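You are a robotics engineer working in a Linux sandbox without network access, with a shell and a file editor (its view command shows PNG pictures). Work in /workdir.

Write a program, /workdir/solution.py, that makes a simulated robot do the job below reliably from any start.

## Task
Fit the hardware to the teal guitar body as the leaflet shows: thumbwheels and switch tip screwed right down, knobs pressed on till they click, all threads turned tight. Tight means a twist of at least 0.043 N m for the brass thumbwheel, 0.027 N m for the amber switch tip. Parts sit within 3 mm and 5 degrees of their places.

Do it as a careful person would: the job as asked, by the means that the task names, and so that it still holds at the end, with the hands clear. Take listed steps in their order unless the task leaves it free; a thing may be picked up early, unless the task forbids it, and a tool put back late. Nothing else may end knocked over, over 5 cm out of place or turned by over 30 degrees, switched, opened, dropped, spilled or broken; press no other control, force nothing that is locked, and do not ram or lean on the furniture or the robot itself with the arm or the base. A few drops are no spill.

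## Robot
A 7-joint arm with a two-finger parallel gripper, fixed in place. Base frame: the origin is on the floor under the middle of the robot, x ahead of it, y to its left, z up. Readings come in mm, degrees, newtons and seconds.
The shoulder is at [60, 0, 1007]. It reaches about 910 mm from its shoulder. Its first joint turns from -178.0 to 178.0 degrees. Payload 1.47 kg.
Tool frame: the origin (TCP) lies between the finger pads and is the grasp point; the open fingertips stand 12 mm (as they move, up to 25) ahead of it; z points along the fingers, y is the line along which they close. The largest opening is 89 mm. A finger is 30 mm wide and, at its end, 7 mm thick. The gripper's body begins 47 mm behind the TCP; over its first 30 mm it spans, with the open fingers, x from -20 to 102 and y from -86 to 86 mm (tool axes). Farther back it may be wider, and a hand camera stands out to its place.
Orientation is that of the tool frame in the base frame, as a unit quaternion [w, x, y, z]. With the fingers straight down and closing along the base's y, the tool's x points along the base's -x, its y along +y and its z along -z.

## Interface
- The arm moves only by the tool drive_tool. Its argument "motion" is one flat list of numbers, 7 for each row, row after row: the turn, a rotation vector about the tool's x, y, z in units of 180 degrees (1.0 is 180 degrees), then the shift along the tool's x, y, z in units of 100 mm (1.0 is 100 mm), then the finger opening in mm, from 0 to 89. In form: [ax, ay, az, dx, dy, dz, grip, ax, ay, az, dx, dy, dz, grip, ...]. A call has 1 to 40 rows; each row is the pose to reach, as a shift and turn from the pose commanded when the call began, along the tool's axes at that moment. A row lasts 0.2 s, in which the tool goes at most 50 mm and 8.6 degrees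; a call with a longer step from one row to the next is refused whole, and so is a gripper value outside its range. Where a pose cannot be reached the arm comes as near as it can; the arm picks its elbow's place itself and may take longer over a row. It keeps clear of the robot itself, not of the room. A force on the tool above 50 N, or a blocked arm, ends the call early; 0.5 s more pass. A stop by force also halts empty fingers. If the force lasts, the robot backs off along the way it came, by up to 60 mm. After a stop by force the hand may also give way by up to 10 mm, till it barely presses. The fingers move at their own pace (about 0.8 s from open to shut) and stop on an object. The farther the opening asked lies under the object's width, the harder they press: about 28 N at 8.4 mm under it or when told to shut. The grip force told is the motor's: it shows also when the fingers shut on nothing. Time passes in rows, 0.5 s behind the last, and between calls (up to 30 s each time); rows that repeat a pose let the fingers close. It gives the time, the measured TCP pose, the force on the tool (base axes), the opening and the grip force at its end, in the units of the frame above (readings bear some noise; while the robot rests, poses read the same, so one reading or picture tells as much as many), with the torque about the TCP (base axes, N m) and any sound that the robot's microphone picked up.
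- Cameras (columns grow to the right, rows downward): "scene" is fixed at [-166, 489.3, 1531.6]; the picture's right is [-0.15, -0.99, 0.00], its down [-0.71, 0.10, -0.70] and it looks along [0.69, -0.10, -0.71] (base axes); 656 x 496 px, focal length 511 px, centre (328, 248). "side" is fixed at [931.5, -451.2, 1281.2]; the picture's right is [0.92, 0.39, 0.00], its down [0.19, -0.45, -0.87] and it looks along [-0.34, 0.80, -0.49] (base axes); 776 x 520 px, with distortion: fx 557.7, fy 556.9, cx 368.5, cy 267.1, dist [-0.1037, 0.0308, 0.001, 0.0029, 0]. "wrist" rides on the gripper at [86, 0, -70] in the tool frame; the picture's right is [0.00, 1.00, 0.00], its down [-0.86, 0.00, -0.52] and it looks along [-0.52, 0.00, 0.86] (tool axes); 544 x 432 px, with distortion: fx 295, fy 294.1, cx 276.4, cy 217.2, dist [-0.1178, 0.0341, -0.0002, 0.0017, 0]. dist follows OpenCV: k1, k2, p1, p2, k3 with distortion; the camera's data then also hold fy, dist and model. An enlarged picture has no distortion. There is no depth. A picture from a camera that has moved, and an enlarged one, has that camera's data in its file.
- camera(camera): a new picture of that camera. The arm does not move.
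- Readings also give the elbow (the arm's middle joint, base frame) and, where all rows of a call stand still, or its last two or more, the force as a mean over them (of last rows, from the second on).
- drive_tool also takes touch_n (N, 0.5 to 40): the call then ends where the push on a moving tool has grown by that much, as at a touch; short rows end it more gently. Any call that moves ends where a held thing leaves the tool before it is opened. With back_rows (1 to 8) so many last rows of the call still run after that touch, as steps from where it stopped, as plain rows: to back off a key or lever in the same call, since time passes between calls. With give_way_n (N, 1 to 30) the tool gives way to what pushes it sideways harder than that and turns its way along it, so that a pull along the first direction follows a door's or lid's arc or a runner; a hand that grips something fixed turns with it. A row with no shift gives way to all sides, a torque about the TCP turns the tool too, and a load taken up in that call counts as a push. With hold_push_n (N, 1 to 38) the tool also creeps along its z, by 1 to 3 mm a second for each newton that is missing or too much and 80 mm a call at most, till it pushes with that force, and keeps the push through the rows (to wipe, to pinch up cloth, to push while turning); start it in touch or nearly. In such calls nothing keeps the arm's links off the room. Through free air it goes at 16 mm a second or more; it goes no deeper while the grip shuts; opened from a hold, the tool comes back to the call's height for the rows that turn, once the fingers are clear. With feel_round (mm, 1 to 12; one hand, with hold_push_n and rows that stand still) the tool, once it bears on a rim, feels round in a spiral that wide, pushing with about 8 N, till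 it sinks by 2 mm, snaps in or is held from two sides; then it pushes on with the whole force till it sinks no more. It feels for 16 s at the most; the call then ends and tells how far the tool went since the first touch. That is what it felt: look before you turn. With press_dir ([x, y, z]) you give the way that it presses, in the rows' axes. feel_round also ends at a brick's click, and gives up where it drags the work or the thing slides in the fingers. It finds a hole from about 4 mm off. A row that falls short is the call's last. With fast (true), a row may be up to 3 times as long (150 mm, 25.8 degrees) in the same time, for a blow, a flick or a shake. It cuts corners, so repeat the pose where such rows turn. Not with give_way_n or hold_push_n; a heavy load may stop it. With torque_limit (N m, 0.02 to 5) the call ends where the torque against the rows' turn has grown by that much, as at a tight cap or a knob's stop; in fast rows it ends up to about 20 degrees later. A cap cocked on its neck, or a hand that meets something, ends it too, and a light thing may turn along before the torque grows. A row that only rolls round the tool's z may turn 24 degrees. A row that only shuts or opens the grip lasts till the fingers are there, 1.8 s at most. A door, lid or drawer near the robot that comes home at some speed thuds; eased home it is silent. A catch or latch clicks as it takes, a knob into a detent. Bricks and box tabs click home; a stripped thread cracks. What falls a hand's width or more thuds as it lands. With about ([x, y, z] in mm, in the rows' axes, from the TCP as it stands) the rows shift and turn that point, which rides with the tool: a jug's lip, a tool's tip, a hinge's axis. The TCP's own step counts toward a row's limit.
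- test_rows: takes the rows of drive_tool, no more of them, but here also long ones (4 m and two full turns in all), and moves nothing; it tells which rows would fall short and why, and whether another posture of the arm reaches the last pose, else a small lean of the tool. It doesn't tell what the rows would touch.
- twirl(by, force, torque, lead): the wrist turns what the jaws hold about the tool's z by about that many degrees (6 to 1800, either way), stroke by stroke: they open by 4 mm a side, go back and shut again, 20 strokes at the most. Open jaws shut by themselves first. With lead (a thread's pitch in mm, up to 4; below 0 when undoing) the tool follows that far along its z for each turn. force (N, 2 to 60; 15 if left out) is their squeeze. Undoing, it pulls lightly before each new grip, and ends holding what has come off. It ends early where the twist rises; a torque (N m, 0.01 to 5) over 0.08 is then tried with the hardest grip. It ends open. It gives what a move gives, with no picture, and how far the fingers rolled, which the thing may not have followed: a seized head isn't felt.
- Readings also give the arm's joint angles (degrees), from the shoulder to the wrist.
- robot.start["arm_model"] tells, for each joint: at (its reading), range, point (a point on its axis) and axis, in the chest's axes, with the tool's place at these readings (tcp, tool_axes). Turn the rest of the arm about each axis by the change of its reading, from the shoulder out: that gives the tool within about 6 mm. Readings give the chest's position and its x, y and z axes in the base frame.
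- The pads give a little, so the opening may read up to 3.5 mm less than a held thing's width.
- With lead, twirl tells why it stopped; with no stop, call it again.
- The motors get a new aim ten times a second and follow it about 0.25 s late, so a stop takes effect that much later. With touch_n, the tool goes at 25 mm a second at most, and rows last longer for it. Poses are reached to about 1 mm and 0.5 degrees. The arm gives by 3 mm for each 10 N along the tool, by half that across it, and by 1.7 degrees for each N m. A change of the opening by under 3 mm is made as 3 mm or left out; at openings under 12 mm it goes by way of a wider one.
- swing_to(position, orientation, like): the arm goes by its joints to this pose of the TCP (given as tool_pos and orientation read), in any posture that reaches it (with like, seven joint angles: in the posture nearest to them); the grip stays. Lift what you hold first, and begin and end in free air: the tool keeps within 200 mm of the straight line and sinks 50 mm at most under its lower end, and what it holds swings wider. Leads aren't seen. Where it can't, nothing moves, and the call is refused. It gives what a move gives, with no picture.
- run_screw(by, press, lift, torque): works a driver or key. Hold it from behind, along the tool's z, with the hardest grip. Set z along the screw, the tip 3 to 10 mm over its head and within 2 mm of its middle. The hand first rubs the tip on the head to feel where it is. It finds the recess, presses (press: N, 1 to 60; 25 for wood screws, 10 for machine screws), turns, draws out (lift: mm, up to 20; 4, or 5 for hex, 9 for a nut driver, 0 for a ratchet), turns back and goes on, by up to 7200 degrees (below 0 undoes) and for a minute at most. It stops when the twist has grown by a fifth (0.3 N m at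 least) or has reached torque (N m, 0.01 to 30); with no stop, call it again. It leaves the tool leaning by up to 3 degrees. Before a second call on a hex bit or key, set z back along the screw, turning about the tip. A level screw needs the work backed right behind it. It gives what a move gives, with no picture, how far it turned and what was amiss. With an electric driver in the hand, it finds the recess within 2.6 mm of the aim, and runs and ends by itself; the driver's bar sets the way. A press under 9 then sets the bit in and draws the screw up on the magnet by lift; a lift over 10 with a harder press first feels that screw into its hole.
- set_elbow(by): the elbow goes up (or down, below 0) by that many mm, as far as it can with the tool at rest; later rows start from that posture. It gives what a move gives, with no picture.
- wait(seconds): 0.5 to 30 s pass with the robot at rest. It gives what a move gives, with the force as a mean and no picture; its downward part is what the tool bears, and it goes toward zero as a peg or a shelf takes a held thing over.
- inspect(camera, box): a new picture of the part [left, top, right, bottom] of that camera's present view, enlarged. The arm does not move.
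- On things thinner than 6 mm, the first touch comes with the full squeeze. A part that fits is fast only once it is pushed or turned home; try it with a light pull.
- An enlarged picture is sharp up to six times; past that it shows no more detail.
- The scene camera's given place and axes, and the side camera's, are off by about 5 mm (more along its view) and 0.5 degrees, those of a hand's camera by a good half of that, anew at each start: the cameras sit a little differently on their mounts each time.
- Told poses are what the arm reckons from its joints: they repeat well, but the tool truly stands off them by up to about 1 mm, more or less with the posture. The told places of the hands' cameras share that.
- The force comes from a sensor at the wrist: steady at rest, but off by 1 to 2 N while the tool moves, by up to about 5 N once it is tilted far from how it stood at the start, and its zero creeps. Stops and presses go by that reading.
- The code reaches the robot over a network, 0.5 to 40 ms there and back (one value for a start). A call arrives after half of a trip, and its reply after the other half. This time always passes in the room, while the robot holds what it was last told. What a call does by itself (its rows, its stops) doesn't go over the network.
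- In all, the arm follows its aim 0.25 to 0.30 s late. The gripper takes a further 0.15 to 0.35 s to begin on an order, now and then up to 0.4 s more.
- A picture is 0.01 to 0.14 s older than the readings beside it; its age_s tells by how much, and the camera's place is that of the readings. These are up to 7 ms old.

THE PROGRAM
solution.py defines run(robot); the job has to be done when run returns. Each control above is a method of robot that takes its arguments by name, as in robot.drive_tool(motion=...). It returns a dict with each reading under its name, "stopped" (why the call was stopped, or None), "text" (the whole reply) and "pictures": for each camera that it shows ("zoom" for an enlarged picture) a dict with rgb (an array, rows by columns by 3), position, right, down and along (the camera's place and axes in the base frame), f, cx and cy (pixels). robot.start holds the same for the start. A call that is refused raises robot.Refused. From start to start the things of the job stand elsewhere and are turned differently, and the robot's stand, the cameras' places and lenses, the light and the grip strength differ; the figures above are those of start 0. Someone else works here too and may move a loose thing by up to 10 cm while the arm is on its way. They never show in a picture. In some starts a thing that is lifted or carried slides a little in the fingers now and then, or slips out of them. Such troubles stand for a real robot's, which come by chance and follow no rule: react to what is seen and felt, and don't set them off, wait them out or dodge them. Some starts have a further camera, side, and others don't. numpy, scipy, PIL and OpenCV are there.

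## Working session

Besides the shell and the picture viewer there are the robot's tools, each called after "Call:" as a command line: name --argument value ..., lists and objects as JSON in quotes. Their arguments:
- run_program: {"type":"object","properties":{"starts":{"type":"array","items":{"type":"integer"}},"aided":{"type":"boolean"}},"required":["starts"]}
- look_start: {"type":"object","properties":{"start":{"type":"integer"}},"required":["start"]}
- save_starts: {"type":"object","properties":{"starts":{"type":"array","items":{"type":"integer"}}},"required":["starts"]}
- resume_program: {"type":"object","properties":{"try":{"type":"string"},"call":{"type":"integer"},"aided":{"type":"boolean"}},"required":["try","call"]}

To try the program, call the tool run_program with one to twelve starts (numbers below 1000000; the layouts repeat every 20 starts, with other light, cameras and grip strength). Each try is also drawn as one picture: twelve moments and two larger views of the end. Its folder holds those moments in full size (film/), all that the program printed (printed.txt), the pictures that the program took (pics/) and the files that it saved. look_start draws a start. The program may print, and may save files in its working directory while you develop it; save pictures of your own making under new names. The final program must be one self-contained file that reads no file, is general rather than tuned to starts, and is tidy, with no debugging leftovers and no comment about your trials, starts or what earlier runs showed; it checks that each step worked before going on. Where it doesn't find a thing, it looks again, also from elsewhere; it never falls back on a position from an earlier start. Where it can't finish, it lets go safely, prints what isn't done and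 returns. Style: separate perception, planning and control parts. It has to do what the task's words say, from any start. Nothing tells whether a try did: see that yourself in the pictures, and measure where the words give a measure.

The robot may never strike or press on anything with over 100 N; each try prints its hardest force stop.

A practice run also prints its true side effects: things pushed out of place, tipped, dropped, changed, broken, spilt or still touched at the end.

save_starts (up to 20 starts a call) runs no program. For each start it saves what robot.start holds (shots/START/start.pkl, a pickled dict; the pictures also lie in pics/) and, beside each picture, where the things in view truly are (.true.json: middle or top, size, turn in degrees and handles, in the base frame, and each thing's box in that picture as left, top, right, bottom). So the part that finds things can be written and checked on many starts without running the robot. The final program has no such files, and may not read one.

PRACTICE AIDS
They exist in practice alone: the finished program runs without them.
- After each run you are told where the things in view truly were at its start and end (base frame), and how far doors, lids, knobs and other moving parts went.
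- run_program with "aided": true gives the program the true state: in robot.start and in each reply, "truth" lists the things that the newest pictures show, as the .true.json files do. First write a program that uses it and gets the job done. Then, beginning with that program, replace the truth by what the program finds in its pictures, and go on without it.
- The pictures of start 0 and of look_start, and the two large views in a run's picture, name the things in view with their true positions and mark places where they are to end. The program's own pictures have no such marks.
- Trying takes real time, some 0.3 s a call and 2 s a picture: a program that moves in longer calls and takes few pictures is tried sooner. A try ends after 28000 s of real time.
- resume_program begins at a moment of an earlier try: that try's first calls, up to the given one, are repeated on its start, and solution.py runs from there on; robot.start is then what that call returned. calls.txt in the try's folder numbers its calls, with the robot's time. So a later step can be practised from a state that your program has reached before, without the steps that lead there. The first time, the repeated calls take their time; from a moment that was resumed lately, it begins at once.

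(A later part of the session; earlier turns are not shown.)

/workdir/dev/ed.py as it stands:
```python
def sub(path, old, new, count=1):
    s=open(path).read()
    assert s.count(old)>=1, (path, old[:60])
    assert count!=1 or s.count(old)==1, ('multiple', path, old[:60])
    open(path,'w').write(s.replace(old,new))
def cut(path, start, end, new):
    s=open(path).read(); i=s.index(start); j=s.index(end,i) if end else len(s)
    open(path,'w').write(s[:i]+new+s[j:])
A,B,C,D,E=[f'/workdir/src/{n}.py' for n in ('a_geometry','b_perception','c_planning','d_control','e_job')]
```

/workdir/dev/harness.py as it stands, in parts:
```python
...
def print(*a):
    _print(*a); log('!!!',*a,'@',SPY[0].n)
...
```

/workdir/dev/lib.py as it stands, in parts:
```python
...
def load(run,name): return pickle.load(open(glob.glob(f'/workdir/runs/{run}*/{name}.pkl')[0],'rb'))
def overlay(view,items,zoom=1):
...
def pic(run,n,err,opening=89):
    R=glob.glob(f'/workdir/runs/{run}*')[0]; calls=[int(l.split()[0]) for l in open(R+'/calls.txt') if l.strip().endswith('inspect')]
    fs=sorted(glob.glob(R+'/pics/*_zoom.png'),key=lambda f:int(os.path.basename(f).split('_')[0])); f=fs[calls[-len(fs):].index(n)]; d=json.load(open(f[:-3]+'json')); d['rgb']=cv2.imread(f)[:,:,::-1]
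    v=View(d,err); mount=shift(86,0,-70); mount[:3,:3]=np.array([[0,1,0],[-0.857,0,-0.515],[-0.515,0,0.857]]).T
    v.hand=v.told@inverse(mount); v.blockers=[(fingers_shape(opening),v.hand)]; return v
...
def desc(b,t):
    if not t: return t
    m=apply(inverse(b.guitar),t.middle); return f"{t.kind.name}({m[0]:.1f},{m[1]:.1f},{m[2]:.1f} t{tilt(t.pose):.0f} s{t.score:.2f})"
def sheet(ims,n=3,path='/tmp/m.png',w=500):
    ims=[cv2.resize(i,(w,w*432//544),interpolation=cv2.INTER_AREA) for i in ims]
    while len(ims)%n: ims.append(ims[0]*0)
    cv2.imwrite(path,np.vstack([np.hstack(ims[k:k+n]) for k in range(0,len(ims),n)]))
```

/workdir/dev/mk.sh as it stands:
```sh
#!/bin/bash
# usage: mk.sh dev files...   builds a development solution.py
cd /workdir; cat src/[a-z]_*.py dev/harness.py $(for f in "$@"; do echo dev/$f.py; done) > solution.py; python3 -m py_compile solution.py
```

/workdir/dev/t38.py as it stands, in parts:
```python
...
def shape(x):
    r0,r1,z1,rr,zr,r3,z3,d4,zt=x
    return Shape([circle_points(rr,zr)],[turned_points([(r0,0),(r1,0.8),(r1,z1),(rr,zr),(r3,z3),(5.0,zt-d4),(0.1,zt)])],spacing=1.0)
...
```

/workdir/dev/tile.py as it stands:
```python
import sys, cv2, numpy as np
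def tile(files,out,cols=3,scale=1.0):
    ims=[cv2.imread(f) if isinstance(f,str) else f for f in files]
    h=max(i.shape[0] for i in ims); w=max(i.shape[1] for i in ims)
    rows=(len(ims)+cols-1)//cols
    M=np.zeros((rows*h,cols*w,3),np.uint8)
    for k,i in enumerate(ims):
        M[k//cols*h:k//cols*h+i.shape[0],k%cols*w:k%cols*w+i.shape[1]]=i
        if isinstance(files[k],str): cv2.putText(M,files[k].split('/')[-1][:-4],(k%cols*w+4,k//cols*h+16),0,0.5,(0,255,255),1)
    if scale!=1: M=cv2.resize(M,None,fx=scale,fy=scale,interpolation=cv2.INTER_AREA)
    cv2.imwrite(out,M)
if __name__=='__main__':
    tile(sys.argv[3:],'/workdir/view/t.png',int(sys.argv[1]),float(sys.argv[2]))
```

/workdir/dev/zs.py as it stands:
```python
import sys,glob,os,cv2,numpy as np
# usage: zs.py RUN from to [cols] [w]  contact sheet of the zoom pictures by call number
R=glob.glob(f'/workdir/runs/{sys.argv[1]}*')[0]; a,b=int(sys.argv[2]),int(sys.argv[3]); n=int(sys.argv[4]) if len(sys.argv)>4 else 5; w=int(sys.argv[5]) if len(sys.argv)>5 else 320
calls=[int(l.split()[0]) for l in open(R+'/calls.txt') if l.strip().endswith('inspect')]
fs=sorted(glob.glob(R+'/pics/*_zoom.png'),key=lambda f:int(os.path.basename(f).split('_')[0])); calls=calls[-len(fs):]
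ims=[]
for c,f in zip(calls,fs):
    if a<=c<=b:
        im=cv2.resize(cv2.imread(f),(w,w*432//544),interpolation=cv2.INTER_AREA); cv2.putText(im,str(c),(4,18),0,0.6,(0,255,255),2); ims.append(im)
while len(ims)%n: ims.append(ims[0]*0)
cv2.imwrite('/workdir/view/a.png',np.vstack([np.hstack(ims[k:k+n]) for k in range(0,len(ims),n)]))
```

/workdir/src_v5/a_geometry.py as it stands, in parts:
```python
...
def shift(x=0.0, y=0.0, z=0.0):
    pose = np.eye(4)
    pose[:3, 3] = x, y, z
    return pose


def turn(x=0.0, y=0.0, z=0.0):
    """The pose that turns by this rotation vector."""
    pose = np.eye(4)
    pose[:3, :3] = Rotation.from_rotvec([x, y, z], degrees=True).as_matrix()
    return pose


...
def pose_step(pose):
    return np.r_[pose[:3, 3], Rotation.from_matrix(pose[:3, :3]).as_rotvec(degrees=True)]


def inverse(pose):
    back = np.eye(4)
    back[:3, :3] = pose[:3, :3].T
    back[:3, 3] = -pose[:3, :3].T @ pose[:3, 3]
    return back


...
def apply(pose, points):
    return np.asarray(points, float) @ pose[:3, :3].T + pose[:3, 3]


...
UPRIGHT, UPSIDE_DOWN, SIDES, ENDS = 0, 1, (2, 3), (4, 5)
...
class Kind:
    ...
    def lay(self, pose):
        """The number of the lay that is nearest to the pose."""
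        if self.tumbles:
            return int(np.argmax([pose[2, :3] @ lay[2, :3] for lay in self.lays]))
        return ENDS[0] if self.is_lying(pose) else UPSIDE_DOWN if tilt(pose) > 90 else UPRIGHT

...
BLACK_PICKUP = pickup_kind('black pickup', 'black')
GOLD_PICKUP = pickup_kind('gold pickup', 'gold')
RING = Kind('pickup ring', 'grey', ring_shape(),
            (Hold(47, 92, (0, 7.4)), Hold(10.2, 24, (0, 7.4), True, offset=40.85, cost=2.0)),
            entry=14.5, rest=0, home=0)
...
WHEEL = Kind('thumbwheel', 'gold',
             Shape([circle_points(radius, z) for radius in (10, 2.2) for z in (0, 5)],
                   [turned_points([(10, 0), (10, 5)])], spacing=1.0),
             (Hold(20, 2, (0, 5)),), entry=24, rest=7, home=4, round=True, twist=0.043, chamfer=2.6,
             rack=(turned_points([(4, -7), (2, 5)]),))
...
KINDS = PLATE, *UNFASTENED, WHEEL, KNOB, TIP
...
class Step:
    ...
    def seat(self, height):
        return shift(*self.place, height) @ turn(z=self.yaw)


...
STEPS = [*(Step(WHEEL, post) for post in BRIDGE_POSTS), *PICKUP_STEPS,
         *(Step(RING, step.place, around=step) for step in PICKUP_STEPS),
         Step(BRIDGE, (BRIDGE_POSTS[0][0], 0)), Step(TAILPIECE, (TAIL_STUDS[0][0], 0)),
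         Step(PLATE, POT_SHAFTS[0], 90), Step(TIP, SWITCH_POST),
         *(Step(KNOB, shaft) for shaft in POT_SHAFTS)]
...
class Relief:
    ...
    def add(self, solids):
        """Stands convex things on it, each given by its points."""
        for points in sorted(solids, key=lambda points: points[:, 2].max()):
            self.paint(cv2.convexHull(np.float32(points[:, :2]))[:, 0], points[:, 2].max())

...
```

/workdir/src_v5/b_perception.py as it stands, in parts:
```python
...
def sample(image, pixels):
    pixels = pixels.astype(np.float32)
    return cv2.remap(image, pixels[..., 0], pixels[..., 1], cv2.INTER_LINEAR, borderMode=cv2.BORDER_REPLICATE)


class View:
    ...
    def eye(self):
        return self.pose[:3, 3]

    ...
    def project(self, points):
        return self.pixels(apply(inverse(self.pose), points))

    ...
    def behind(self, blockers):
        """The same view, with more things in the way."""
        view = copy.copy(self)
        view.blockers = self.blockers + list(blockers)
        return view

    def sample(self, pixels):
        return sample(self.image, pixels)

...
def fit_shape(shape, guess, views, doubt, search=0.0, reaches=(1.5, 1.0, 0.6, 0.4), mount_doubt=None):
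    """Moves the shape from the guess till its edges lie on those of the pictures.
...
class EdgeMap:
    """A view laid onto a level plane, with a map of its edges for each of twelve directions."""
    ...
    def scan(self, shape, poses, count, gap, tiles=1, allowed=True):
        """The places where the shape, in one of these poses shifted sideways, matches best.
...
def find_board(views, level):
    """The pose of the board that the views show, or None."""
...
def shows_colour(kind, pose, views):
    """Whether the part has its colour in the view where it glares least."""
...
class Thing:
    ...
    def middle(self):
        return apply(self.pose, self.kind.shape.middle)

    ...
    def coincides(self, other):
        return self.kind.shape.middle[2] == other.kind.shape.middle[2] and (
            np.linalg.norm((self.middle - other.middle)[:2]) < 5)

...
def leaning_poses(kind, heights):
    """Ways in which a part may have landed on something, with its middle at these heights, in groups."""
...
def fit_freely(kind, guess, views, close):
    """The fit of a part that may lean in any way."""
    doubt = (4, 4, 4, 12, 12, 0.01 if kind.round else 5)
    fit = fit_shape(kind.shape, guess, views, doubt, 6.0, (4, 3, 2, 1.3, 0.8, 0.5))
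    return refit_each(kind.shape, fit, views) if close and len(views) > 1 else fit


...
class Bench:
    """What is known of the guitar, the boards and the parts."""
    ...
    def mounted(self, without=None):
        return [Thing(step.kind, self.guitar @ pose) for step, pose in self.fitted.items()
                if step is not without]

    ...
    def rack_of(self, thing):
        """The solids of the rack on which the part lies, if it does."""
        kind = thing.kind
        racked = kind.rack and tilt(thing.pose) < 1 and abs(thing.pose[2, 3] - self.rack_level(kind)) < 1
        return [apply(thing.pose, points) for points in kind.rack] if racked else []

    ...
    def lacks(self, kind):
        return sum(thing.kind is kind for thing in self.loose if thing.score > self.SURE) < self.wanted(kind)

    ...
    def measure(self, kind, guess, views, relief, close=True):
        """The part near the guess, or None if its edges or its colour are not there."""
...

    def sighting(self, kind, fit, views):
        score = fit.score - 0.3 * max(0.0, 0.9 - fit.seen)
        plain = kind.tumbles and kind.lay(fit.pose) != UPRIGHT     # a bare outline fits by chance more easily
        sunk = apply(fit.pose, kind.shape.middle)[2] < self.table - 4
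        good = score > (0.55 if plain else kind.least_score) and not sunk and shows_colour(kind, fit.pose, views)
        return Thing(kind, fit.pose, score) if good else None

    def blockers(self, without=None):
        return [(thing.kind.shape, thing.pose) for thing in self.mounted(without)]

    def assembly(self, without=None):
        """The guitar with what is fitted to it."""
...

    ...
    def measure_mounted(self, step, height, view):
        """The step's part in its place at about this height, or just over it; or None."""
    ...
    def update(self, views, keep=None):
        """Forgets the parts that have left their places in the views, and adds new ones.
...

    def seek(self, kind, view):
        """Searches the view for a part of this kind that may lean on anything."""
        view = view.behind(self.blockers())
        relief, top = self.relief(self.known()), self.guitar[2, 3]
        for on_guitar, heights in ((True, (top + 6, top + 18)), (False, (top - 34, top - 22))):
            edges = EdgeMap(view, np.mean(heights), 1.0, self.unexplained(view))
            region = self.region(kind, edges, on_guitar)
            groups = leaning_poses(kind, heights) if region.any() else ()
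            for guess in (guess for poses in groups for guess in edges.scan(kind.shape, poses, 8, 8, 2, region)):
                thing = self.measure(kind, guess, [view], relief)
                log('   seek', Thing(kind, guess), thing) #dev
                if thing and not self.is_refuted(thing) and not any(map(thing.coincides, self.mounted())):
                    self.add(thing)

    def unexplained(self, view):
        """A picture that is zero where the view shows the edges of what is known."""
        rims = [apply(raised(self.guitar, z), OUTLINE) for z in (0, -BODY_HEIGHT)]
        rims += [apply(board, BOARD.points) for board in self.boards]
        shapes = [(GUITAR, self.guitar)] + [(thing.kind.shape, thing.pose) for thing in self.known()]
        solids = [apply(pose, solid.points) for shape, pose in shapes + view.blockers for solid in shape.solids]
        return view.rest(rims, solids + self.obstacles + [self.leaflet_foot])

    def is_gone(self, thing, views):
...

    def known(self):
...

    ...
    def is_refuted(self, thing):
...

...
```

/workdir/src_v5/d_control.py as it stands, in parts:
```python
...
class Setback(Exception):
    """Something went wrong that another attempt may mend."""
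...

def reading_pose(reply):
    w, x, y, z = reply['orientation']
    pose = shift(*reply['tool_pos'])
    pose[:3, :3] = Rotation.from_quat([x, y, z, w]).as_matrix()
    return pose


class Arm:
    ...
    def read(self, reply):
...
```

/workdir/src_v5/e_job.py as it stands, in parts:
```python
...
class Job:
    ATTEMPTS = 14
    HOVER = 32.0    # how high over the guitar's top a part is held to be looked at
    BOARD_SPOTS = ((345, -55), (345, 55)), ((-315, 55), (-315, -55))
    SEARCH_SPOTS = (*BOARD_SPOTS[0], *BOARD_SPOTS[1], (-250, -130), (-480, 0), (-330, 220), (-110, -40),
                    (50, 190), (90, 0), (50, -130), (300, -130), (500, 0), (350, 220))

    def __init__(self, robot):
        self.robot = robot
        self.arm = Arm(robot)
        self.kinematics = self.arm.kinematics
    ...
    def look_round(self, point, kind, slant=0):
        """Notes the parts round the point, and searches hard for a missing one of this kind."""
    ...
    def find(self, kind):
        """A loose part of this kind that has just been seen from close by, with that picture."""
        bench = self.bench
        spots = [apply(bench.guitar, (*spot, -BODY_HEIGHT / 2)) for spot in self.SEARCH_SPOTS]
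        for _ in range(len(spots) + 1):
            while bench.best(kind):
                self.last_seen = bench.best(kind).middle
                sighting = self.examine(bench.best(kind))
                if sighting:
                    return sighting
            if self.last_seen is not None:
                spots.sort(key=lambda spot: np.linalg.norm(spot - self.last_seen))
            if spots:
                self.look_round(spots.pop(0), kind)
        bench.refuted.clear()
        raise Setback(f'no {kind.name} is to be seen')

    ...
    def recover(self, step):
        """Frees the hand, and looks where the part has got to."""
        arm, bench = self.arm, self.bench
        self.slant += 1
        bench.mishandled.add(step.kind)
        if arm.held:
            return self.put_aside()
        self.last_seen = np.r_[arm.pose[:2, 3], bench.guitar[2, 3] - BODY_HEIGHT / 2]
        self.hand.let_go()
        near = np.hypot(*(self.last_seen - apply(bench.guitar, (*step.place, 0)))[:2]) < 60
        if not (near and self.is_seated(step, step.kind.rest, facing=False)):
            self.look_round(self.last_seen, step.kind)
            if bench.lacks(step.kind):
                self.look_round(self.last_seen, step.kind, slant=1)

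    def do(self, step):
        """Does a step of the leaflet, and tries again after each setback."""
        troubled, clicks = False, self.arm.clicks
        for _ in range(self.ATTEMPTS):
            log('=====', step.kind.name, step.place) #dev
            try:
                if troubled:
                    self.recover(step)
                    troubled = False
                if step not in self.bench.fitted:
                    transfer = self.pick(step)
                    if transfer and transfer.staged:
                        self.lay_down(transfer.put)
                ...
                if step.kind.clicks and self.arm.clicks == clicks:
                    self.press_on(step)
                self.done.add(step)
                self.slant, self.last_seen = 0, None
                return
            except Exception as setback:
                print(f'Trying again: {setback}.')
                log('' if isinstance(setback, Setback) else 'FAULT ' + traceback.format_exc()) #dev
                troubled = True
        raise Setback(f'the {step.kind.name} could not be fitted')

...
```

```bash
cd /workdir && cat > dev/t56.py <<'E'
exec(open('/workdir/dev/lib.py').read())
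RUN='041_start93'
G,err=pickle.load(open('/tmp/b93.pkl','rb'))
def bench(steps=(0,1,2,3)):
    b=Bench(G); b.error=err
    for k in steps: b.fitted[STEPS[k]]=STEPS[k].seat(STEPS[k].kind.home)
    b.mishandled.add(RING); return b
ims=[]
for n in (193,195,197):
    b=bench(); v=pic(RUN,n,err,89)
    log=lambda *a:print('   ',*[desc(b,x) if isinstance(x,Thing) else x for x in a])
    print(n)
    if n==193: print('mounted',desc(b,b.measure_mounted(STEPS[4],0,v)))
    t0=time.time()
    b.update([v]); print('update',[desc(b,t) for t in b.loose])
    b.seek(RING,v); print('seek',[desc(b,t) for t in b.loose],time.time()-t0)
    ims.append(overlay(v,[(t.kind.shape,t.pose) for t in b.loose]))
sheet(ims,3,'/workdir/view/a.png',544)
E
python3 dev/t56.py 2>&1 | cut -c1-150 | awk '/seek pickup/ && /None$/ {n++; next} {print}'
```

```text
193
    check [ 2.28  0.42  4.9   2.57  0.56 -1.38] 0.30314961879160685
mounted None
update ['knob(182.5,40.9,-32.2 t90 s0.51)']
       seek pickup ring(9.2,-10.5,6.0 t0 s1.00) pickup ring(4.5,-8.7,17.4 t17 s0.87)
       seek pickup ring(4.5,-21.2,18.0 t17 s1.00) pickup ring(4.5,-8.8,17.4 t16 s0.85)
       seek pickup ring(10.1,-2.2,6.0 t17 s1.00) pickup ring(4.9,-8.6,17.0 t17 s0.69)
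       seek pickup ring(3.7,-29.9,18.0 t17 s1.00) pickup ring(4.4,-19.1,16.0 t16 s0.53)
seek ['knob(182.5,40.9,-32.2 t90 s0.51)', 'pickup ring(4.5,-8.7,17.4 t17 s0.87)'] 25.618465423583984
195
update []
       seek pickup ring(8.1,-16.4,6.0 t17 s1.00) pickup ring(4.3,-8.8,17.2 t16 s0.82)
       seek pickup ring(5.3,-21.9,18.0 t17 s1.00) pickup ring(4.3,-8.8,17.2 t16 s0.82)
seek ['pickup ring(4.3,-8.8,17.2 t16 s0.82)'] 24.64883852005005
197
update ['switch tip(-249.5,-9.4,-35.8 t90 s0.78)']
       seek pickup ring(26.6,-169.3,-34.0 t45 s1.00) pickup ring(26.6,-169.1,-34.4 t47 s0.56)
seek ['switch tip(-249.5,-9.4,-35.8 t90 s0.78)', 'pickup ring(26.6,-169.1,-34.4 t47 s0.56)'] 34.22855353355408
```

```bash
cd /workdir && cat > dev/t57.py <<'E'
exec(open('/workdir/dev/t56.py').read().split('ims=[]')[0])
b=bench(); v=pic(RUN,195,err,89); b.seek(RING,v); print([desc(b,t) for t in b.loose]); t=b.loose[0]
pickle.dump(t.pose,open('/tmp/r93.pkl','wb'))
v=pic(RUN,197,err,89)
f=fit_shape(t.kind.shape,t.pose,[v],(2,2,1,1,1,2),search=4); print(desc(b,Thing(RING,f.pose,f.score)),f.seen,shows_colour(RING,f.pose,[v]),b.is_gone(t,[v]))
f2=fit_freely(RING,t.pose,[v.behind(b.blockers())],True); print(desc(b,Thing(RING,f2.pose,f2.score)),f2.seen)
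pts=apply(f.pose,RING.shape.core); print(np.percentile(v.sample(v.project(pts)[None])[0],50,axis=0))
sheet([overlay(v,[(t.kind.shape,t.pose)]),overlay(v,[(t.kind.shape,f.pose)]),overlay(v,[(t.kind.shape,f2.pose)])],3,'/workdir/view/a.png',600)
E
python3 dev/t57.py
```

```text
['pickup ring(4.3,-8.8,17.2 t16 s0.82)']
pickup ring(4.0,-8.5,18.8 t17 s0.89) 1.0 True False
pickup ring(4.2,-8.2,19.7 t17 s0.87) 1.0
[238.64 217.28 163.  ]
```

View /workdir/view/a.png

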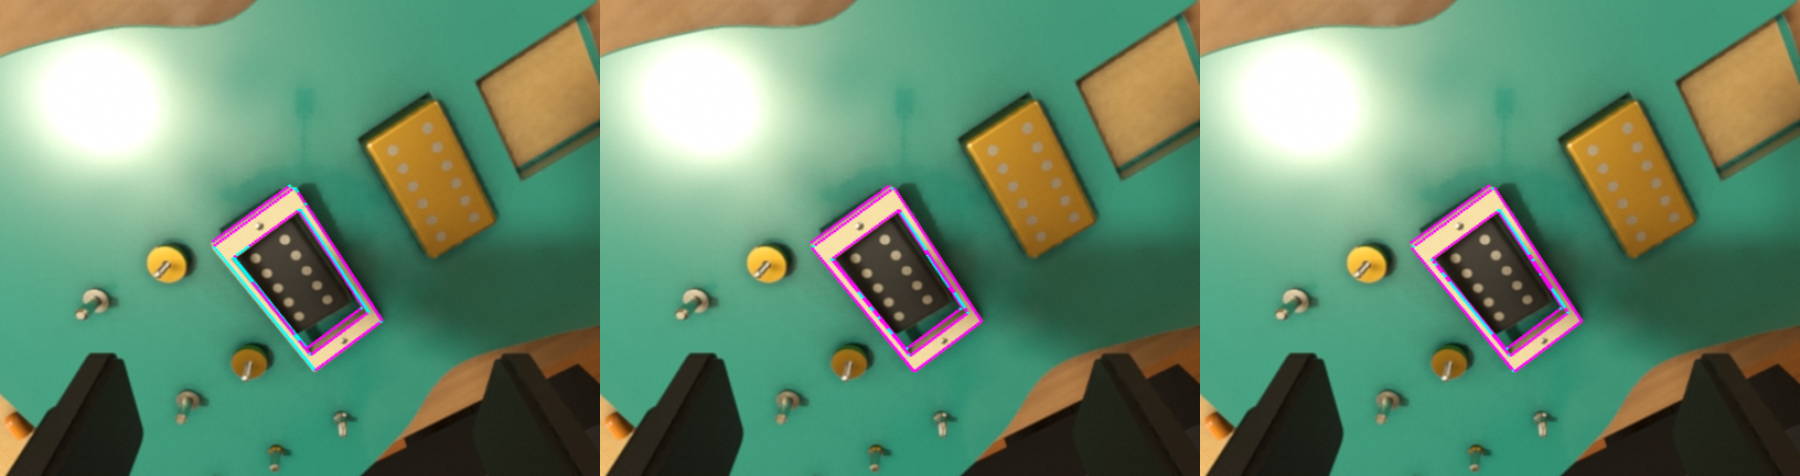

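```bash
cd /workdir && cat runs/041_start91/calls.txt | awk '{printf "%s:%d:%s ",$1,$2,substr($4,1,2)}' | fold -w 3000; echo; ls runs/041_start91/film
```

```text
1:0:ca 2:1:dr 3:4:sw 4:5:wa 5:5:in 6:8:dr 7:8:in 8:8:in 9:9:in 10:9:in 11:13:dr 12:13:in 13:15:dr 14:15:in 15:21:dr 16:21:in 17:23:dr 18:23:in 19:55:dr 20:55:in 21:55:in 22:64:dr 23:64:in 24:65:dr 25:69:dr 26:71:dr 27:72:dr 28:74:dr 29:77:dr 30:77:in 31:77:in 32:78:dr 33:80:dr 34:81:dr 35:82:dr 36:83:dr 37:85:dr 38:86:wa 39:87:dr 40:88:wa 41:90:dr 42:91:dr 43:92:dr 44:93:wa 45:95:dr 46:97:dr 47:97:in 48:101:dr 49:103:dr 50:104:dr 51:107:dr 52:111:dr 53:112:dr 54:115:dr 55:118:dr 56:122:dr 57:124:dr 58:127:dr 59:129:dr 60:133:dr 61:135:dr 62:138:dr 63:140:dr 64:144:dr 65:146:dr 66:150:dr 67:152:dr 68:156:dr 69:158:dr 70:161:dr 71:163:dr 72:165:dr 73:166:dr 74:167:dr 75:168:dr 76:169:dr 77:170:wa 78:172:dr 79:173:dr 80:173:in 81:178:dr 82:178:in 83:178:in 84:183:dr 85:183:in 86:185:dr 87:188:dr 88:191:dr 89:192:dr 90:193:dr 91:197:dr 92:197:in 93:197:in 94:198:dr 95:201:dr 96:202:wa 97:204:dr 98:206:dr 99:206:in 100:210:dr 101:212:dr 102:213:dr 103:215:dr 104:219:dr 105:221:dr 106:225:dr 107:226:dr 108:230:dr 109:232:dr 110:235:dr 111:237:dr 112:242:dr 113:244:dr 114:247:dr 115:249:dr 116:253:dr 117:255:dr 118:258:dr 119:260:dr 120:264:dr 121:266:dr 122:269:dr 123:271:dr 124:272:dr 125:274:dr 126:275:dr 127:276:dr 128:277:dr 129:278:wa 130:280:dr 131:281:dr 132:281:in 133:287:dr 134:287:in 135:287:in 136:294:dr 137:294:in 138:296:dr 139:299:dr 140:301:dr 141:303:dr 142:304:dr 143:307:dr 144:307:in 145:308:in 146:309:dr 147:311:dr 148:312:dr 149:313:dr 150:314:dr 151:316:dr 152:317:wa 153:318:dr 154:319:wa 155:321:dr 156:323:dr 157:323:dr 158:325:wa 159:326:dr 160:328:dr 161:328:in 162:332:dr 163:332:in 164:333:in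 165:337:dr 166:337:in 167:340:dr 168:343:dr 169:345:dr 170:346:dr 171:348:dr 172:351:dr 173:351:in 174:351:in 175:353:dr 176:355:dr 177:357:dr 178:358:wa 179:359:dr 180:360:wa 181:362:dr 182:364:dr 183:364:in 184:368:dr 185:368:in 186:368:in 187:372:dr 188:372:in 189:374:dr 190:377:dr 191:380:dr 192:381:dr 193:382:dr 194:387:dr 195:387:in 196:387:in 197:388:dr 198:390:dr 199:391:dr 200:392:dr 201:394:dr 202:395:wa 203:396:dr 204:397:wa 205:399:dr 206:400:wa 207:402:dr 208:403:wa 209:404:dr 210:406:dr 211:406:in 212:410:dr 213:410:in 214:411:in 215:415:dr 216:415:in 217:417:dr 218:420:dr 219:422:dr 220:423:wa 221:424:dr 222:426:dr 223:431:dr 224:431:in 225:435:dr 226:435:in 227:435:in 228:441:dr 229:441:in 230:442:dr 231:446:dr 232:448:dr 233:449:dr 234:451:dr 235:455:dr 236:455:in 237:455:in 238:457:dr 239:458:dr 240:459:dr 241:460:dr 242:463:dr 243:464:wa 244:465:dr 245:467:dr 246:467:in 247:472:dr 248:472:in 249:472:in 250:477:dr 251:477:in 252:479:dr 253:483:dr 254:484:dr 255:486:dr 256:487:dr 257:491:dr 258:491:in 259:491:in 260:492:dr 261:494:dr 262:495:dr 263:498:dr 264:499:wa 265:500:dr 266:502:dr 267:502:in 268:506:dr 269:506:in 270:506:in 271:511:dr 272:511:in 273:512:dr 274:516:dr 275:518:dr 276:519:dr 277:521:dr 278:524:dr 279:524:in 280:524:in 281:526:dr 282:527:dr 283:528:dr 284:529:dr 285:530:dr 286:533:dr 287:534:wa 288:536:
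dr 289:537:dr 290:537:in 291:541:dr 292:541:in 293:542:in 294:545:dr 295:545:in 296:547:dr 297:550:dr 298:553:dr 299:554:dr 300:556:dr 301:559:dr 302:559:in 303:559:in 304:561:dr 305:562:dr 306:563:dr 307:564:dr 308:565:dr 309:568:dr 310:569:wa 311:571:dr 312:572:wa 313:573:dr 314:575:dr 315:575:in 316:579:dr 317:579:in 318:580:in 319:583:dr 320:583:in 321:585:dr 322:588:dr 323:590:dr 324:591:dr 325:593:dr 326:596:dr 327:596:in 328:596:in 329:597:dr 330:599:dr 331:600:dr 332:601:dr 333:602:dr 334:604:dr 335:605:wa 336:607:dr 337:608:dr 338:608:in 339:613:dr 340:615:dr 341:616:dr 342:618:dr 343:622:dr 344:625:dr 345:628:dr 346:629:dr 347:633:dr 348:635:dr 349:639:dr 350:640:dr 351:644:dr 352:646:dr 353:650:dr 354:651:dr 355:655:dr 356:658:dr 357:661:dr 358:663:dr 359:666:dr 360:667:dr 361:669:dr 362:670:dr 363:671:dr 364:672:dr 365:673:dr 366:674:dr 367:676:dr 368:677:dr 369:678:dr 370:679:dr 371:680:dr 372:681:wa 373:683:dr 374:684:dr 375:684:in 376:691:dr 377:691:in 378:691:in 379:694:dr 380:694:in 381:695:dr 382:699:dr 383:701:dr 384:702:dr 385:704:dr 386:707:dr 387:707:in 388:707:in 389:709:dr 390:710:dr 391:711:dr 392:712:dr 393:714:dr 394:716:dr 395:717:wa 396:719:dr 397:720:wa 398:721:dr 399:723:dr 400:723:in 401:725:dr 402:726:dr 403:727:dr 404:729:dr 405:730:dr 406:732:dr 407:733:dr 408:734:dr 409:736:dr 410:737:dr 411:738:dr 412:739:dr 413:740:dr 414:741:dr 415:743:dr 416:744:dr 417:745:dr 418:746:dr 419:748:dr 420:751:dr 421:751:in 422:754:dr 423:754:in 424:754:in 425:758:dr 426:758:in 427:759:dr 428:763:dr 429:765:dr 430:766:dr 431:768:dr 432:771:dr 433:771:in 434:771:in 435:773:dr 436:774:dr 437:777:dr 438:778:wa 439:779:dr 440:781:dr 441:781:in 442:783:dr 443:784:dr 444:785:dr 445:787:dr 446:789:dr 447:790:dr 448:791:dr 449:792:dr 450:793:dr 451:795:dr 452:796:dr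 453:797:dr 454:798:dr 455:799:dr 456:800:dr 457:802:dr 458:803:dr 459:804:dr 460:805:dr 461:806:dr 462:807:dr 463:809:dr 464:812:dr 465:812:in 466:815:dr 467:815:in 468:815:in 469:816:in 470:816:in 471:816:in 472:817:in 473:818:dr 
00_0s.png
01_21s.png
02_88s.png
03_116s.png
04_147s.png
05_205s.png
06_258s.png
07_355s.png
08_441s.png
09_546s.png
10_748s.png
11_819s.png
```

```bash
cd /workdir && python3 dev/zs.py 041_start91 1 480 13 150
```

```text
(no output)
```

View /workdir/view/a.png

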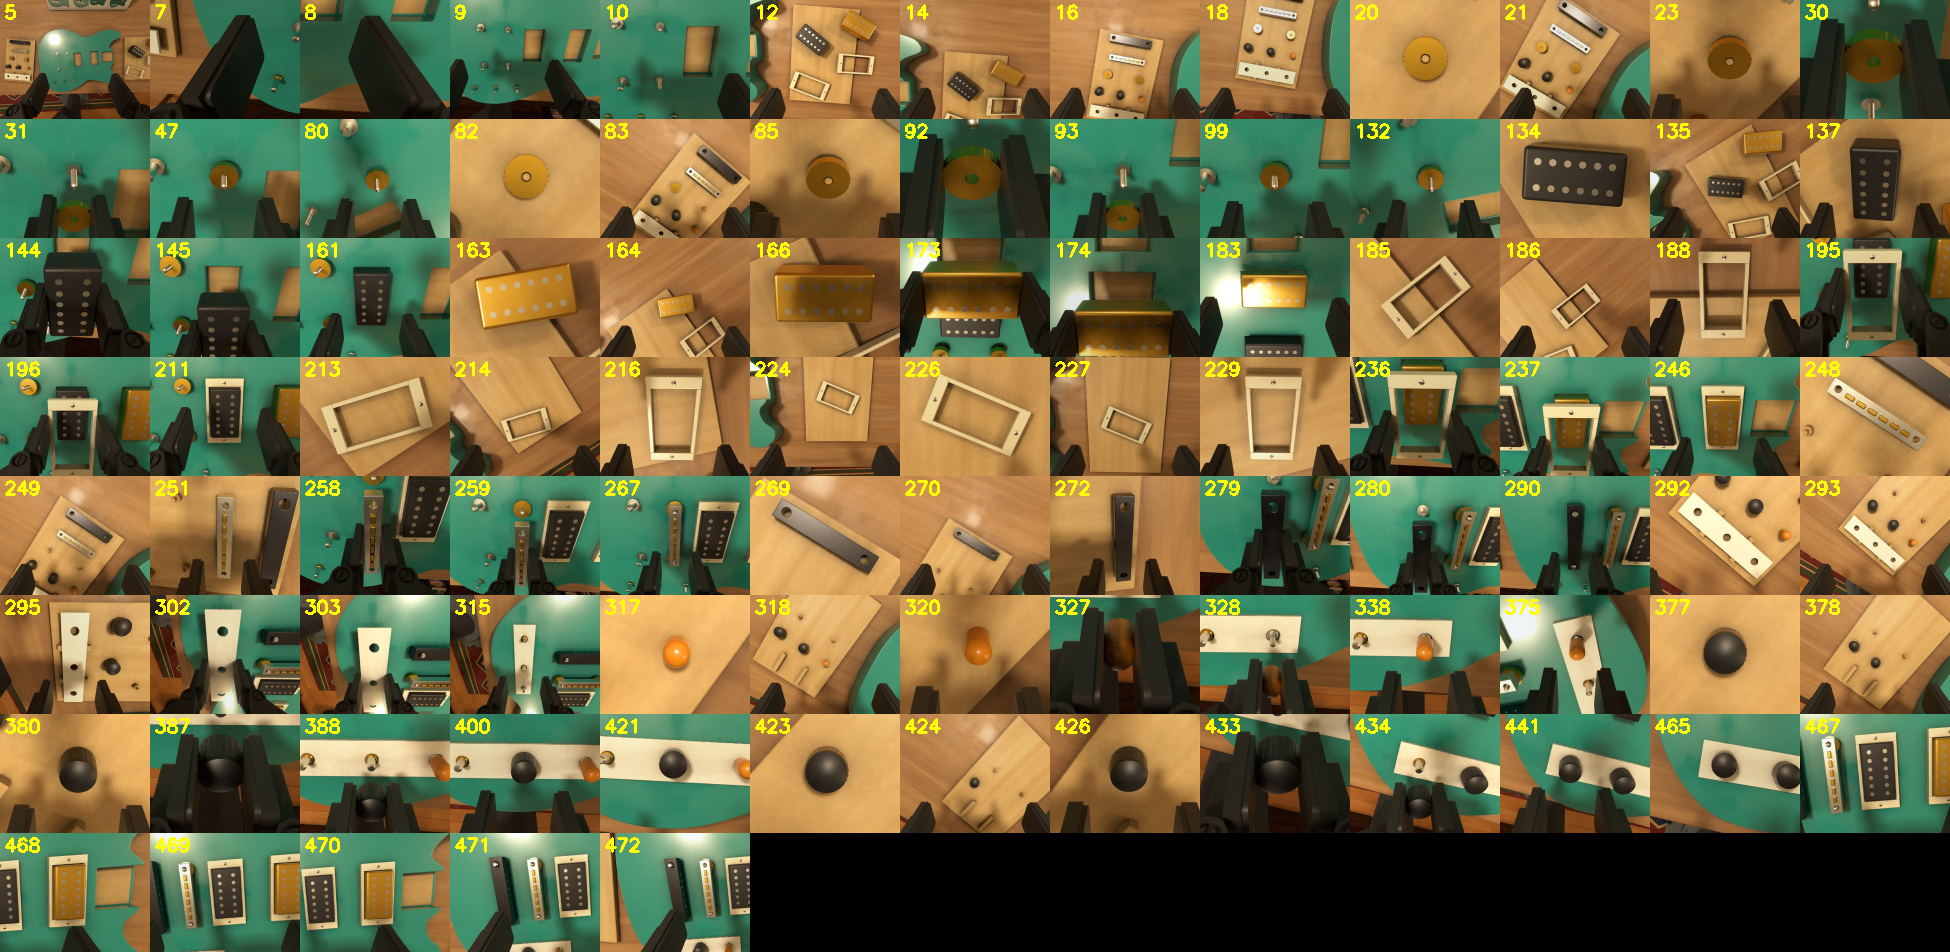

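```bash
cd /workdir && cat dev/f1.py dev/f2.py; cat dev/sum.py; cat dev/t52.py | head -30
```

```text
# ---------------- fault injection: each part is let go once on its way
import random
_travel=Arm.travel; DROPPED=set(); CUR=[None]
_do2=Job.do
def _do3(self,step): CUR[0]=step; return _do2(self,step)
Job.do=_do3
def _faulty(self,rows):
    if not self.held or CUR[0] in DROPPED or len(rows)<6: return _travel(self,rows)
    DROPPED.add(CUR[0]); rnd=random.Random(int(self.pose[0,3]*977+self.joints[6]*31)); k=rnd.randint(1,len(rows)); rows=(rows+rows[-1:]*4)[:min(k+3,40)]
    wide=min(89,self.held.width+14); steps=[pose_step(inverse(self.aim)@p) for p in rows]
    motion=[float(n) for i,s in enumerate(steps) for n in (*s[3:]/180,*s[:3]/100,self.grip if i<k else wide)]
    log('INJECT',self.held.kind.name,k,len(rows))
    self.read(self.robot.drive_tool(motion=motion)); self.aim=self.pose; self.grip=self.clear=wide; self.held=None
    JOB[0].hand.clear=wide
    raise Setback('(injected) slipped')
Arm.travel=_faulty

# ---------------- fault injection: blocks are laid down wrong way up on the guitar, and forgotten
_do2=Job.do; _route=Planner.route; _grasps=grasps
def tumble(j,step,lay):
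    global grasps
    for goal in (4,lay):
        def route(self,thing,seat,guitar):
            global grasps
            if goal!=4: grasps=lambda kind,l:_grasps(kind,lay)
            poses=[guitar@shift(*s)@turn(z=y)@thing.kind.lays[goal] for s in ((110,-90),(-135,95),(120,90)) for y in ((90,-90) if goal==4 else range(0,360,30))]
            t=self.transfer(thing.kind,thing.pose,[g for p in poses if self.is_free(apply(p,thing.kind.shape.shell),6) for g in self.goals(thing.kind,p)])
            grasps=_grasps; return staged(t)
        Planner.route=route
        try: j.lay_down(j.pick(step).put)
        finally: Planner.route=_route
    j.bench.mishandled.add(step.kind); t=j.bench.best(step.kind); j.bench.loose.remove(t); j.last_seen=t.middle
    log('INJECTED',t)
def _do3(self,step):
    flip=self.bench.first_place[1]>100
    if step.kind.tumbles:
        try: tumble(self,step,1 if flip and step.kind is not TAILPIECE else 2); self.look_round(self.last_seen,step.kind)
        except Exception: log(traceback.format_exc()); self.recover(step)
    return _do2(self,step)
Job.do=_do3
STEPS[8:]=[]
#!/usr/bin/env python3
"""usage: sum.py run numbers...  -> short summary of each log"""
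import sys,glob,re
for n in sys.argv[1:]:
  for d in sorted(glob.glob(f'/workdir/runs/{int(n):03d}_*')):
    try: L=open(d+'/log.txt').read().split('\n')
    except Exception: print(d,'no log'); continue
    print('==',d.split('/')[-1], [l for l in L if l.startswith('cpu')], 'boards',[round(float(l.split()[1]),2) if l.split()[1]!='None' else None for l in L if l.startswith('board')], 'feels',sum('left after' in l for l in L), 'rounds',sum(l.startswith('round') for l in L),'staged',sum('STAGED' in l for l in L)//2)
    k=None
    for l in L:
        if l.startswith('STATE'): k=l.split()[1]
        if l.startswith('REVIEW'): k='R'
        if l.startswith('!!!') and 'All the' not in l: print('   ',k,l[4:300])
        if 'heard' in l and 'snap' not in l: print('   ',k,l[:9],l[l.index('heard'):][:80])
import glob,re,sys
for R in sorted(glob.glob(f'/workdir/runs/{sys.argv[1]}_*')):
    L=open(R+'/log.txt').read().split('\n'); out=[]
    for i,l in enumerate(L):
        if l.startswith('INJECT'):
            nxt=[x for x in L[i:i+400] if x.startswith('examine') and not x.endswith('None')][:1]
            out.append(nxt and nxt[0].split(') ',1)[-1].replace('.0','')[:40])
    print(R[-3:],out)
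```

```bash
cd /workdir && python3 - <<'E'
import sys; sys.path.insert(0,'dev')
from ed import *
cut(B,'    def seek(self, kind, view):','    def unexplained(self, view):','''    def seek(self, kind, view):
        """Searches the view for a part of this kind that may lean on anything.

        The edges of what is known are left out; then they count too, for the part may lie on top of it.
        """
        view = view.behind(self.blockers())
        relief, unexplained = self.relief(self.known()), self.unexplained(view)
        for heights, wanted, least in (((6, 18), unexplained, 0), ((-34, -22), unexplained, 0),
                                       ((14, 24), None, self.SURE)):
            levels = self.guitar[2, 3] + np.array(heights)
            edges = EdgeMap(view, levels.mean(), 1.0, wanted)
            region = self.region(kind, edges, heights[0] > 0)
            groups = leaning_poses(kind, levels) if region.any() and self.lacks(kind) else ()
            for guess in (guess for poses in groups for guess in edges.scan(kind.shape, poses, 8, 8, 2, region)):
                thing = self.measure(kind, guess, [view], relief)
                log('   seek', Thing(kind, guess), thing) #dev
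                if thing and thing.score > least and not self.is_refuted(thing):
                    self.add(thing)

''')
cut(B,'    def sighting(self, kind, fit, views):','    def blockers(self','''    def sighting(self, kind, fit, views):
        """The part that the fit shows; None if it is too faint, has another colour or is a fitted one."""
        thing = Thing(kind, fit.pose, fit.score - 0.3 * max(0.0, 0.9 - fit.seen))
        plain = kind.tumbles and kind.lay(fit.pose) != UPRIGHT     # a bare outline fits by chance more easily
        if thing.score <= (0.55 if plain else kind.least_score) or thing.middle[2] < self.table - 4:
            return None
        if any(thing.coincides(other) and thing.middle[2] < other.middle[2] + 5 for other in self.mounted()):
            return None
        return thing if shows_colour(kind, fit.pose, views) else None

''')
sub(E,'''            self.look_round(self.last_seen, step.kind)
            if bench.lacks(step.kind):
                self.look_round(self.last_seen, step.kind, slant=1)
''','''            for slant in range(4):
                self.look_round(self.last_seen, step.kind, slant)
                if not bench.lacks(step.kind):
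                    break
''')
sub(D,'''def reading_pose(reply):''','''class Missing(Setback):
    """A search of the whole table did not turn a part up."""


def reading_pose(reply):''')
sub(E,"raise Setback(f'no {kind.name} is to be seen')","raise Missing(f'no {kind.name} is to be seen')")
sub(E,"""        troubled, clicks = False, self.arm.clicks
        for _ in range(self.ATTEMPTS):
""","""        troubled, searches, clicks = False, 0, self.arm.clicks
        for _ in range(self.ATTEMPTS):
""")
sub(E,"""                troubled = True
        raise""","""                troubled, searches = True, searches + isinstance(setback, Missing)
                if searches == self.SEARCHES:
                    break
        raise""")
sub(E,"""    ATTEMPTS = 14
""","""    ATTEMPTS, SEARCHES = 14, 3      # for each step
""")
E
cat > dev/t56b.py <<'E'
exec(open('/workdir/dev/t56.py').read().split('ims=[]')[0])
for n,steps in ((195,(0,1,2,3)),(197,(0,1,2,3)),(214,(0,1,2,3)),(262,(0,1,2,3,4)),(267,(0,1,2,3,4)),(281,(0,1,2,3,4)),(283,(0,1,2,3,4))):
    b=bench(steps); v=pic(RUN,n,err,89)
    if n>250: b.guitar=shift(407,7,G[2,3])@turn(z=-90); b.guitar=fit_shape(b.assembly(),b.guitar,[pic(RUN,262,err,60)],(3,3,.1,.01,.01,1),search=6).pose
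    t0=time.time(); b.seek(RING,v); print(n,[desc(b,t) for t in b.loose],round(time.time()-t0),flush=True)
E
python3 dev/t56b.py
```

```text
195 ['pickup ring(4.4,-8.8,17.4 t17 s0.88)'] 34
197 ['pickup ring(26.6,-169.1,-34.4 t47 s0.56)', 'pickup ring(4.0,-8.5,18.7 t17 s0.90)'] 40
214 ['pickup ring(228.9,22.7,-22.9 t16 s0.85)'] 41
262 ['pickup ring(-0.4,2.1,14.3 t2 s0.69)'] 19
267 ['pickup ring(184.5,-196.3,-18.6 t50 s0.65)', 'pickup ring(0.6,-0.3,15.2 t3 s0.77)'] 33
281 ['pickup ring(-0.7,0.4,13.8 t1 s0.75)'] 36
283 [] 12
```

```bash
cd /workdir && cat > dev/t58.py <<'E'
exec(open('/workdir/dev/t56.py').read().split('ims=[]')[0])
b=bench(()); b.mishandled.clear()
V=[pic(RUN,n,err) for n in (12,14,16,18)]
b.boards=[find_board(V[k:k+2],b.table) for k in (0,2)]
for k in (0,2): b.update(V[k:k+2])
print([desc(b,t) for t in b.loose])
for t in b.loose:
    if t.kind is WHEEL: b.obstacles+=b.rack_of(t)
b.loose=[t for t in b.loose if t.kind not in (WHEEL,BLACK_PICKUP,GOLD_PICKUP)]
rings=sorted([t for t in b.loose if t.kind is RING],key=lambda t:apply(inverse(G),t.middle)[0]); rings[0].score=0.99
def dump(k,loose):
    pickle.dump(dict(n=0,G=b.guitar,boards=b.boards,obst=b.obstacles,loose=[(KINDS.index(t.kind),t.pose,t.score) for t in loose],fitted={k:STEPS[k].seat(STEPS[k].kind.home) for k in range(4)},error=err,aim=np.eye(4),grip=89),open(f'/workdir/runs/{RUN}/state{k}.pkl','wb'))
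dump(4,b.loose); b.guitar=shift(407,7,G[2,3])@turn(z=-90); b.guitar=fit_shape(bench().assembly(),b.guitar,[pic(RUN,262,err,60)],(3,3,.1,.01,.01,1),search=6).pose; print(pose_step(b.guitar)); dump(5,[t for t in b.loose if t is not rings[1]])
E
python3 dev/t58.py; cat >> dev/cases.txt <<'E'
041_start93 190 4 [4,5]
041_start93 259 5 [4,5]
E
dev/mk.sh r
```

```text
['pickup ring(422.5,-66.7,-30.1 t0 s0.76)', 'pickup ring(318.6,-37.2,-30.1 t0 s0.82)', 'black pickup(281.0,98.2,-20.7 t0 s0.78)', 'gold pickup(360.8,67.7,-20.5 t0 s0.81)', 'bridge(-310.9,71.9,-26.6 t0 s0.76)', 'tailpiece(-309.8,118.2,-27.6 t0 s0.67)', 'thumbwheel(-351.8,28.6,-24.4 t0 s0.91)', 'thumbwheel(-271.5,27.0,-24.4 t0 s0.83)', 'knob(-312.6,-20.4,-24.4 t0 s0.90)', 'knob(-367.0,-32.5,-24.4 t0 s0.81)', 'switch tip(-240.5,-5.2,-27.7 t90 s0.69)', 'control plate(-313.7,-74.5,-24.4 t0 s0.84)']
[405.71   6.99 781.29   0.     0.   -90.45]
```

Call:
resume_program --try "041_start93" --call 190 --aided true

```text
start 93: the program ran to its end; ended at 519 s after 80 calls; force stops 0; side effects: none; picture: runs/042_start93/film.png
truly, at the start (base frame, mm): teal guitar body middle [414.0, -6.0, 773.0], turned -91.0 degrees; black bridge pickup middle [506.0, -275.0, 761.0], turned -83.0 degrees; cream pickup ring middle [370.0, -310.0, 752.0], turned -90.0 degrees; gold neck pickup middle [474.0, -354.0, 761.0], turned -157.0 degrees; cream pickup ring middle [339.0, -413.0, 752.0], turned -6.0 degrees; six-saddle bridge middle [489.0, 317.0, 755.0], turned -2.0 degrees; black tailpiece middle [535.0, 315.0, 754.0], turned -2.0 degrees; white control plate middle [343.0, 322.0, 757.0], turned -92.0 degrees; brass thumbwheel middle [446.0, 359.0, 757.0], turned -92.0 degrees; black dome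 knob middle [386.0, 375.0, 757.0], turned 77.0 degrees; brass thumbwheel middle [443.0, 279.0, 757.0], turned -92.0 degrees; black dome knob middle [397.0, 320.0, 757.0], turned -92.0 degrees; amber switch tip middle [411.0, 248.0, 754.0], turned 157.0 degrees; hardware board middle [433.0, 319.0, 750.0], turned -92.0 degrees
truly, at the end (base frame, mm): teal guitar body middle [410.0, -7.0, 773.0], turned -90.0 degrees; black bridge pickup middle [409.0, 7.0, 783.0], turned -90.0 degrees; cream pickup ring middle [408.0, 8.0, 786.0], turned -90.0 degrees; gold neck pickup middle [409.0, -77.0, 783.0], turned -90.0 degrees; cream pickup ring middle [409.0, -77.0, 786.0], turned 89.0 degrees; six-saddle bridge middle [489.0, 317.0, 755.0], turned -2.0 degrees; black tailpiece middle [535.0, 316.0, 754.0], turned -2.0 degrees; white control plate middle [343.0, 323.0, 757.0], turned -92.0 degrees; brass thumbwheel middle [447.0, 59.0, 789.0], turned -129.0 degrees; black dome knob middle [386.0, 375.0, 757.0], turned 77.0 degrees; brass thumbwheel middle [373.0, 59.0, 789.0], turned -115.0 degrees; black dome knob middle [397.0, 321.0, 757.0], turned -92.0 degrees; amber switch tip middle [409.0, 246.0, 754.0], turned -107.0 degrees; pickup board middle [430.0, -350.0, 744.0], turned -90.0 degrees; guitar hardware leaflet middle [810.0, -43.0, 873.0], turned -75.0 degrees
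```

Call:
resume_program --try "041_start93" --call 259 --aided true

```text
start 93: the program ran to its end; ended at 3222 s after 1235 calls; force stops 0; side effects: none; picture: runs/043_start93/film.png
truly, at the start (base frame, mm): teal guitar body middle [414.0, -6.0, 773.0], turned -91.0 degrees; black bridge pickup middle [506.0, -275.0, 761.0], turned -83.0 degrees; cream pickup ring middle [370.0, -310.0, 752.0], turned -90.0 degrees; gold neck pickup middle [474.0, -354.0, 761.0], turned -157.0 degrees; cream pickup ring middle [339.0, -413.0, 752.0], turned -6.0 degrees; six-saddle bridge middle [489.0, 317.0, 755.0], turned -2.0 degrees; black tailpiece middle [535.0, 315.0, 754.0], turned -2.0 degrees; white control plate middle [343.0, 322.0, 757.0], turned -92.0 degrees; brass thumbwheel middle [446.0, 359.0, 757.0], turned -92.0 degrees; black dome knob middle [386.0, 375.0, 757.0], turned 77.0 degrees; brass thumbwheel middle [443.0, 279.0, 757.0], turned -92.0 degrees; black dome knob middle [397.0, 320.0, 757.0], turned -92.0 degrees; amber switch tip middle [411.0, 248.0, 754.0], turned 157.0 degrees; hardware board middle [433.0, 319.0, 750.0], turned -92.0 degrees
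truly, at the end (base frame, mm): teal guitar body middle [363.0, -44.0, 773.0], turned -88.0 degrees; black bridge pickup middle [362.0, -30.0, 783.0], turned -88.0 degrees; cream pickup ring middle [362.0, -30.0, 786.0], turned -88.0 degrees; gold neck pickup middle [366.0, -114.0, 783.0], turned -88.0 degrees; cream pickup ring middle [383.0, 29.0, 786.0], turned 82.0 degrees; six-saddle bridge middle [489.0, 317.0, 755.0], turned -2.0 degrees; black tailpiece middle [535.0, 316.0, 754.0], turned -2.0 degrees; white control plate middle [343.0, 323.0, 757.0], turned -92.0 degrees; brass thumbwheel middle [398.0, 23.0, 789.0], turned -127.0 degrees; black dome knob middle [386.0, 375.0, 757.0], turned 77.0 degrees; brass thumbwheel middle [324.0, 21.0, 789.0], turned -113.0 degrees; black dome knob middle [397.0, 321.0, 757.0], turned -92.0 degrees; amber switch tip middle [409.0, 246.0, 754.0], turned -107.0 degrees; hardware board middle [432.0, 320.0, 750.0], turned -92.0 degrees; pickup board middle [430.0, -350.0, 744.0], turned -90.0 degrees; guitar hardware leaflet middle [810.0, -43.0, 873.0], turned -75.0 degrees
Trying again: the part is stuck.
Trying again: the part is stuck.
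Trying again: the part is stuck.
Trying again: the part is stuck.
Trying again: the part slipped out of the fingers.
Trying again: the pickup ring did not go onto its place.
Trying again: the pickup ring did not go onto its place.
Trying again: the pickup ring did not go onto its place.
Trying again: the pickup ring did not go onto its place.
Trying again: the pickup ring did not go onto its place.
Trying again: the pickup ring did not go onto its place.
Trying again: the pickup ring did not go onto its place.
Trying again: the pickup ring did not go onto its place.
Trying again: the part slipped out of the fingers.
Traceback (most recent call last):
  File "solution.py", line 2680, in run
    for s in steps: j.do(STEPS[s])
                    ~~~~^^^^^^^^^^
  File "solution.py", line 2648, in _job_do
    return _do(self,step)
  File "solution.py", line 2551, in do
    raise Setback(f'the {step.kind.name} could not be fitted')
<run_path>.Setback: the pickup ring could not be fitted
```

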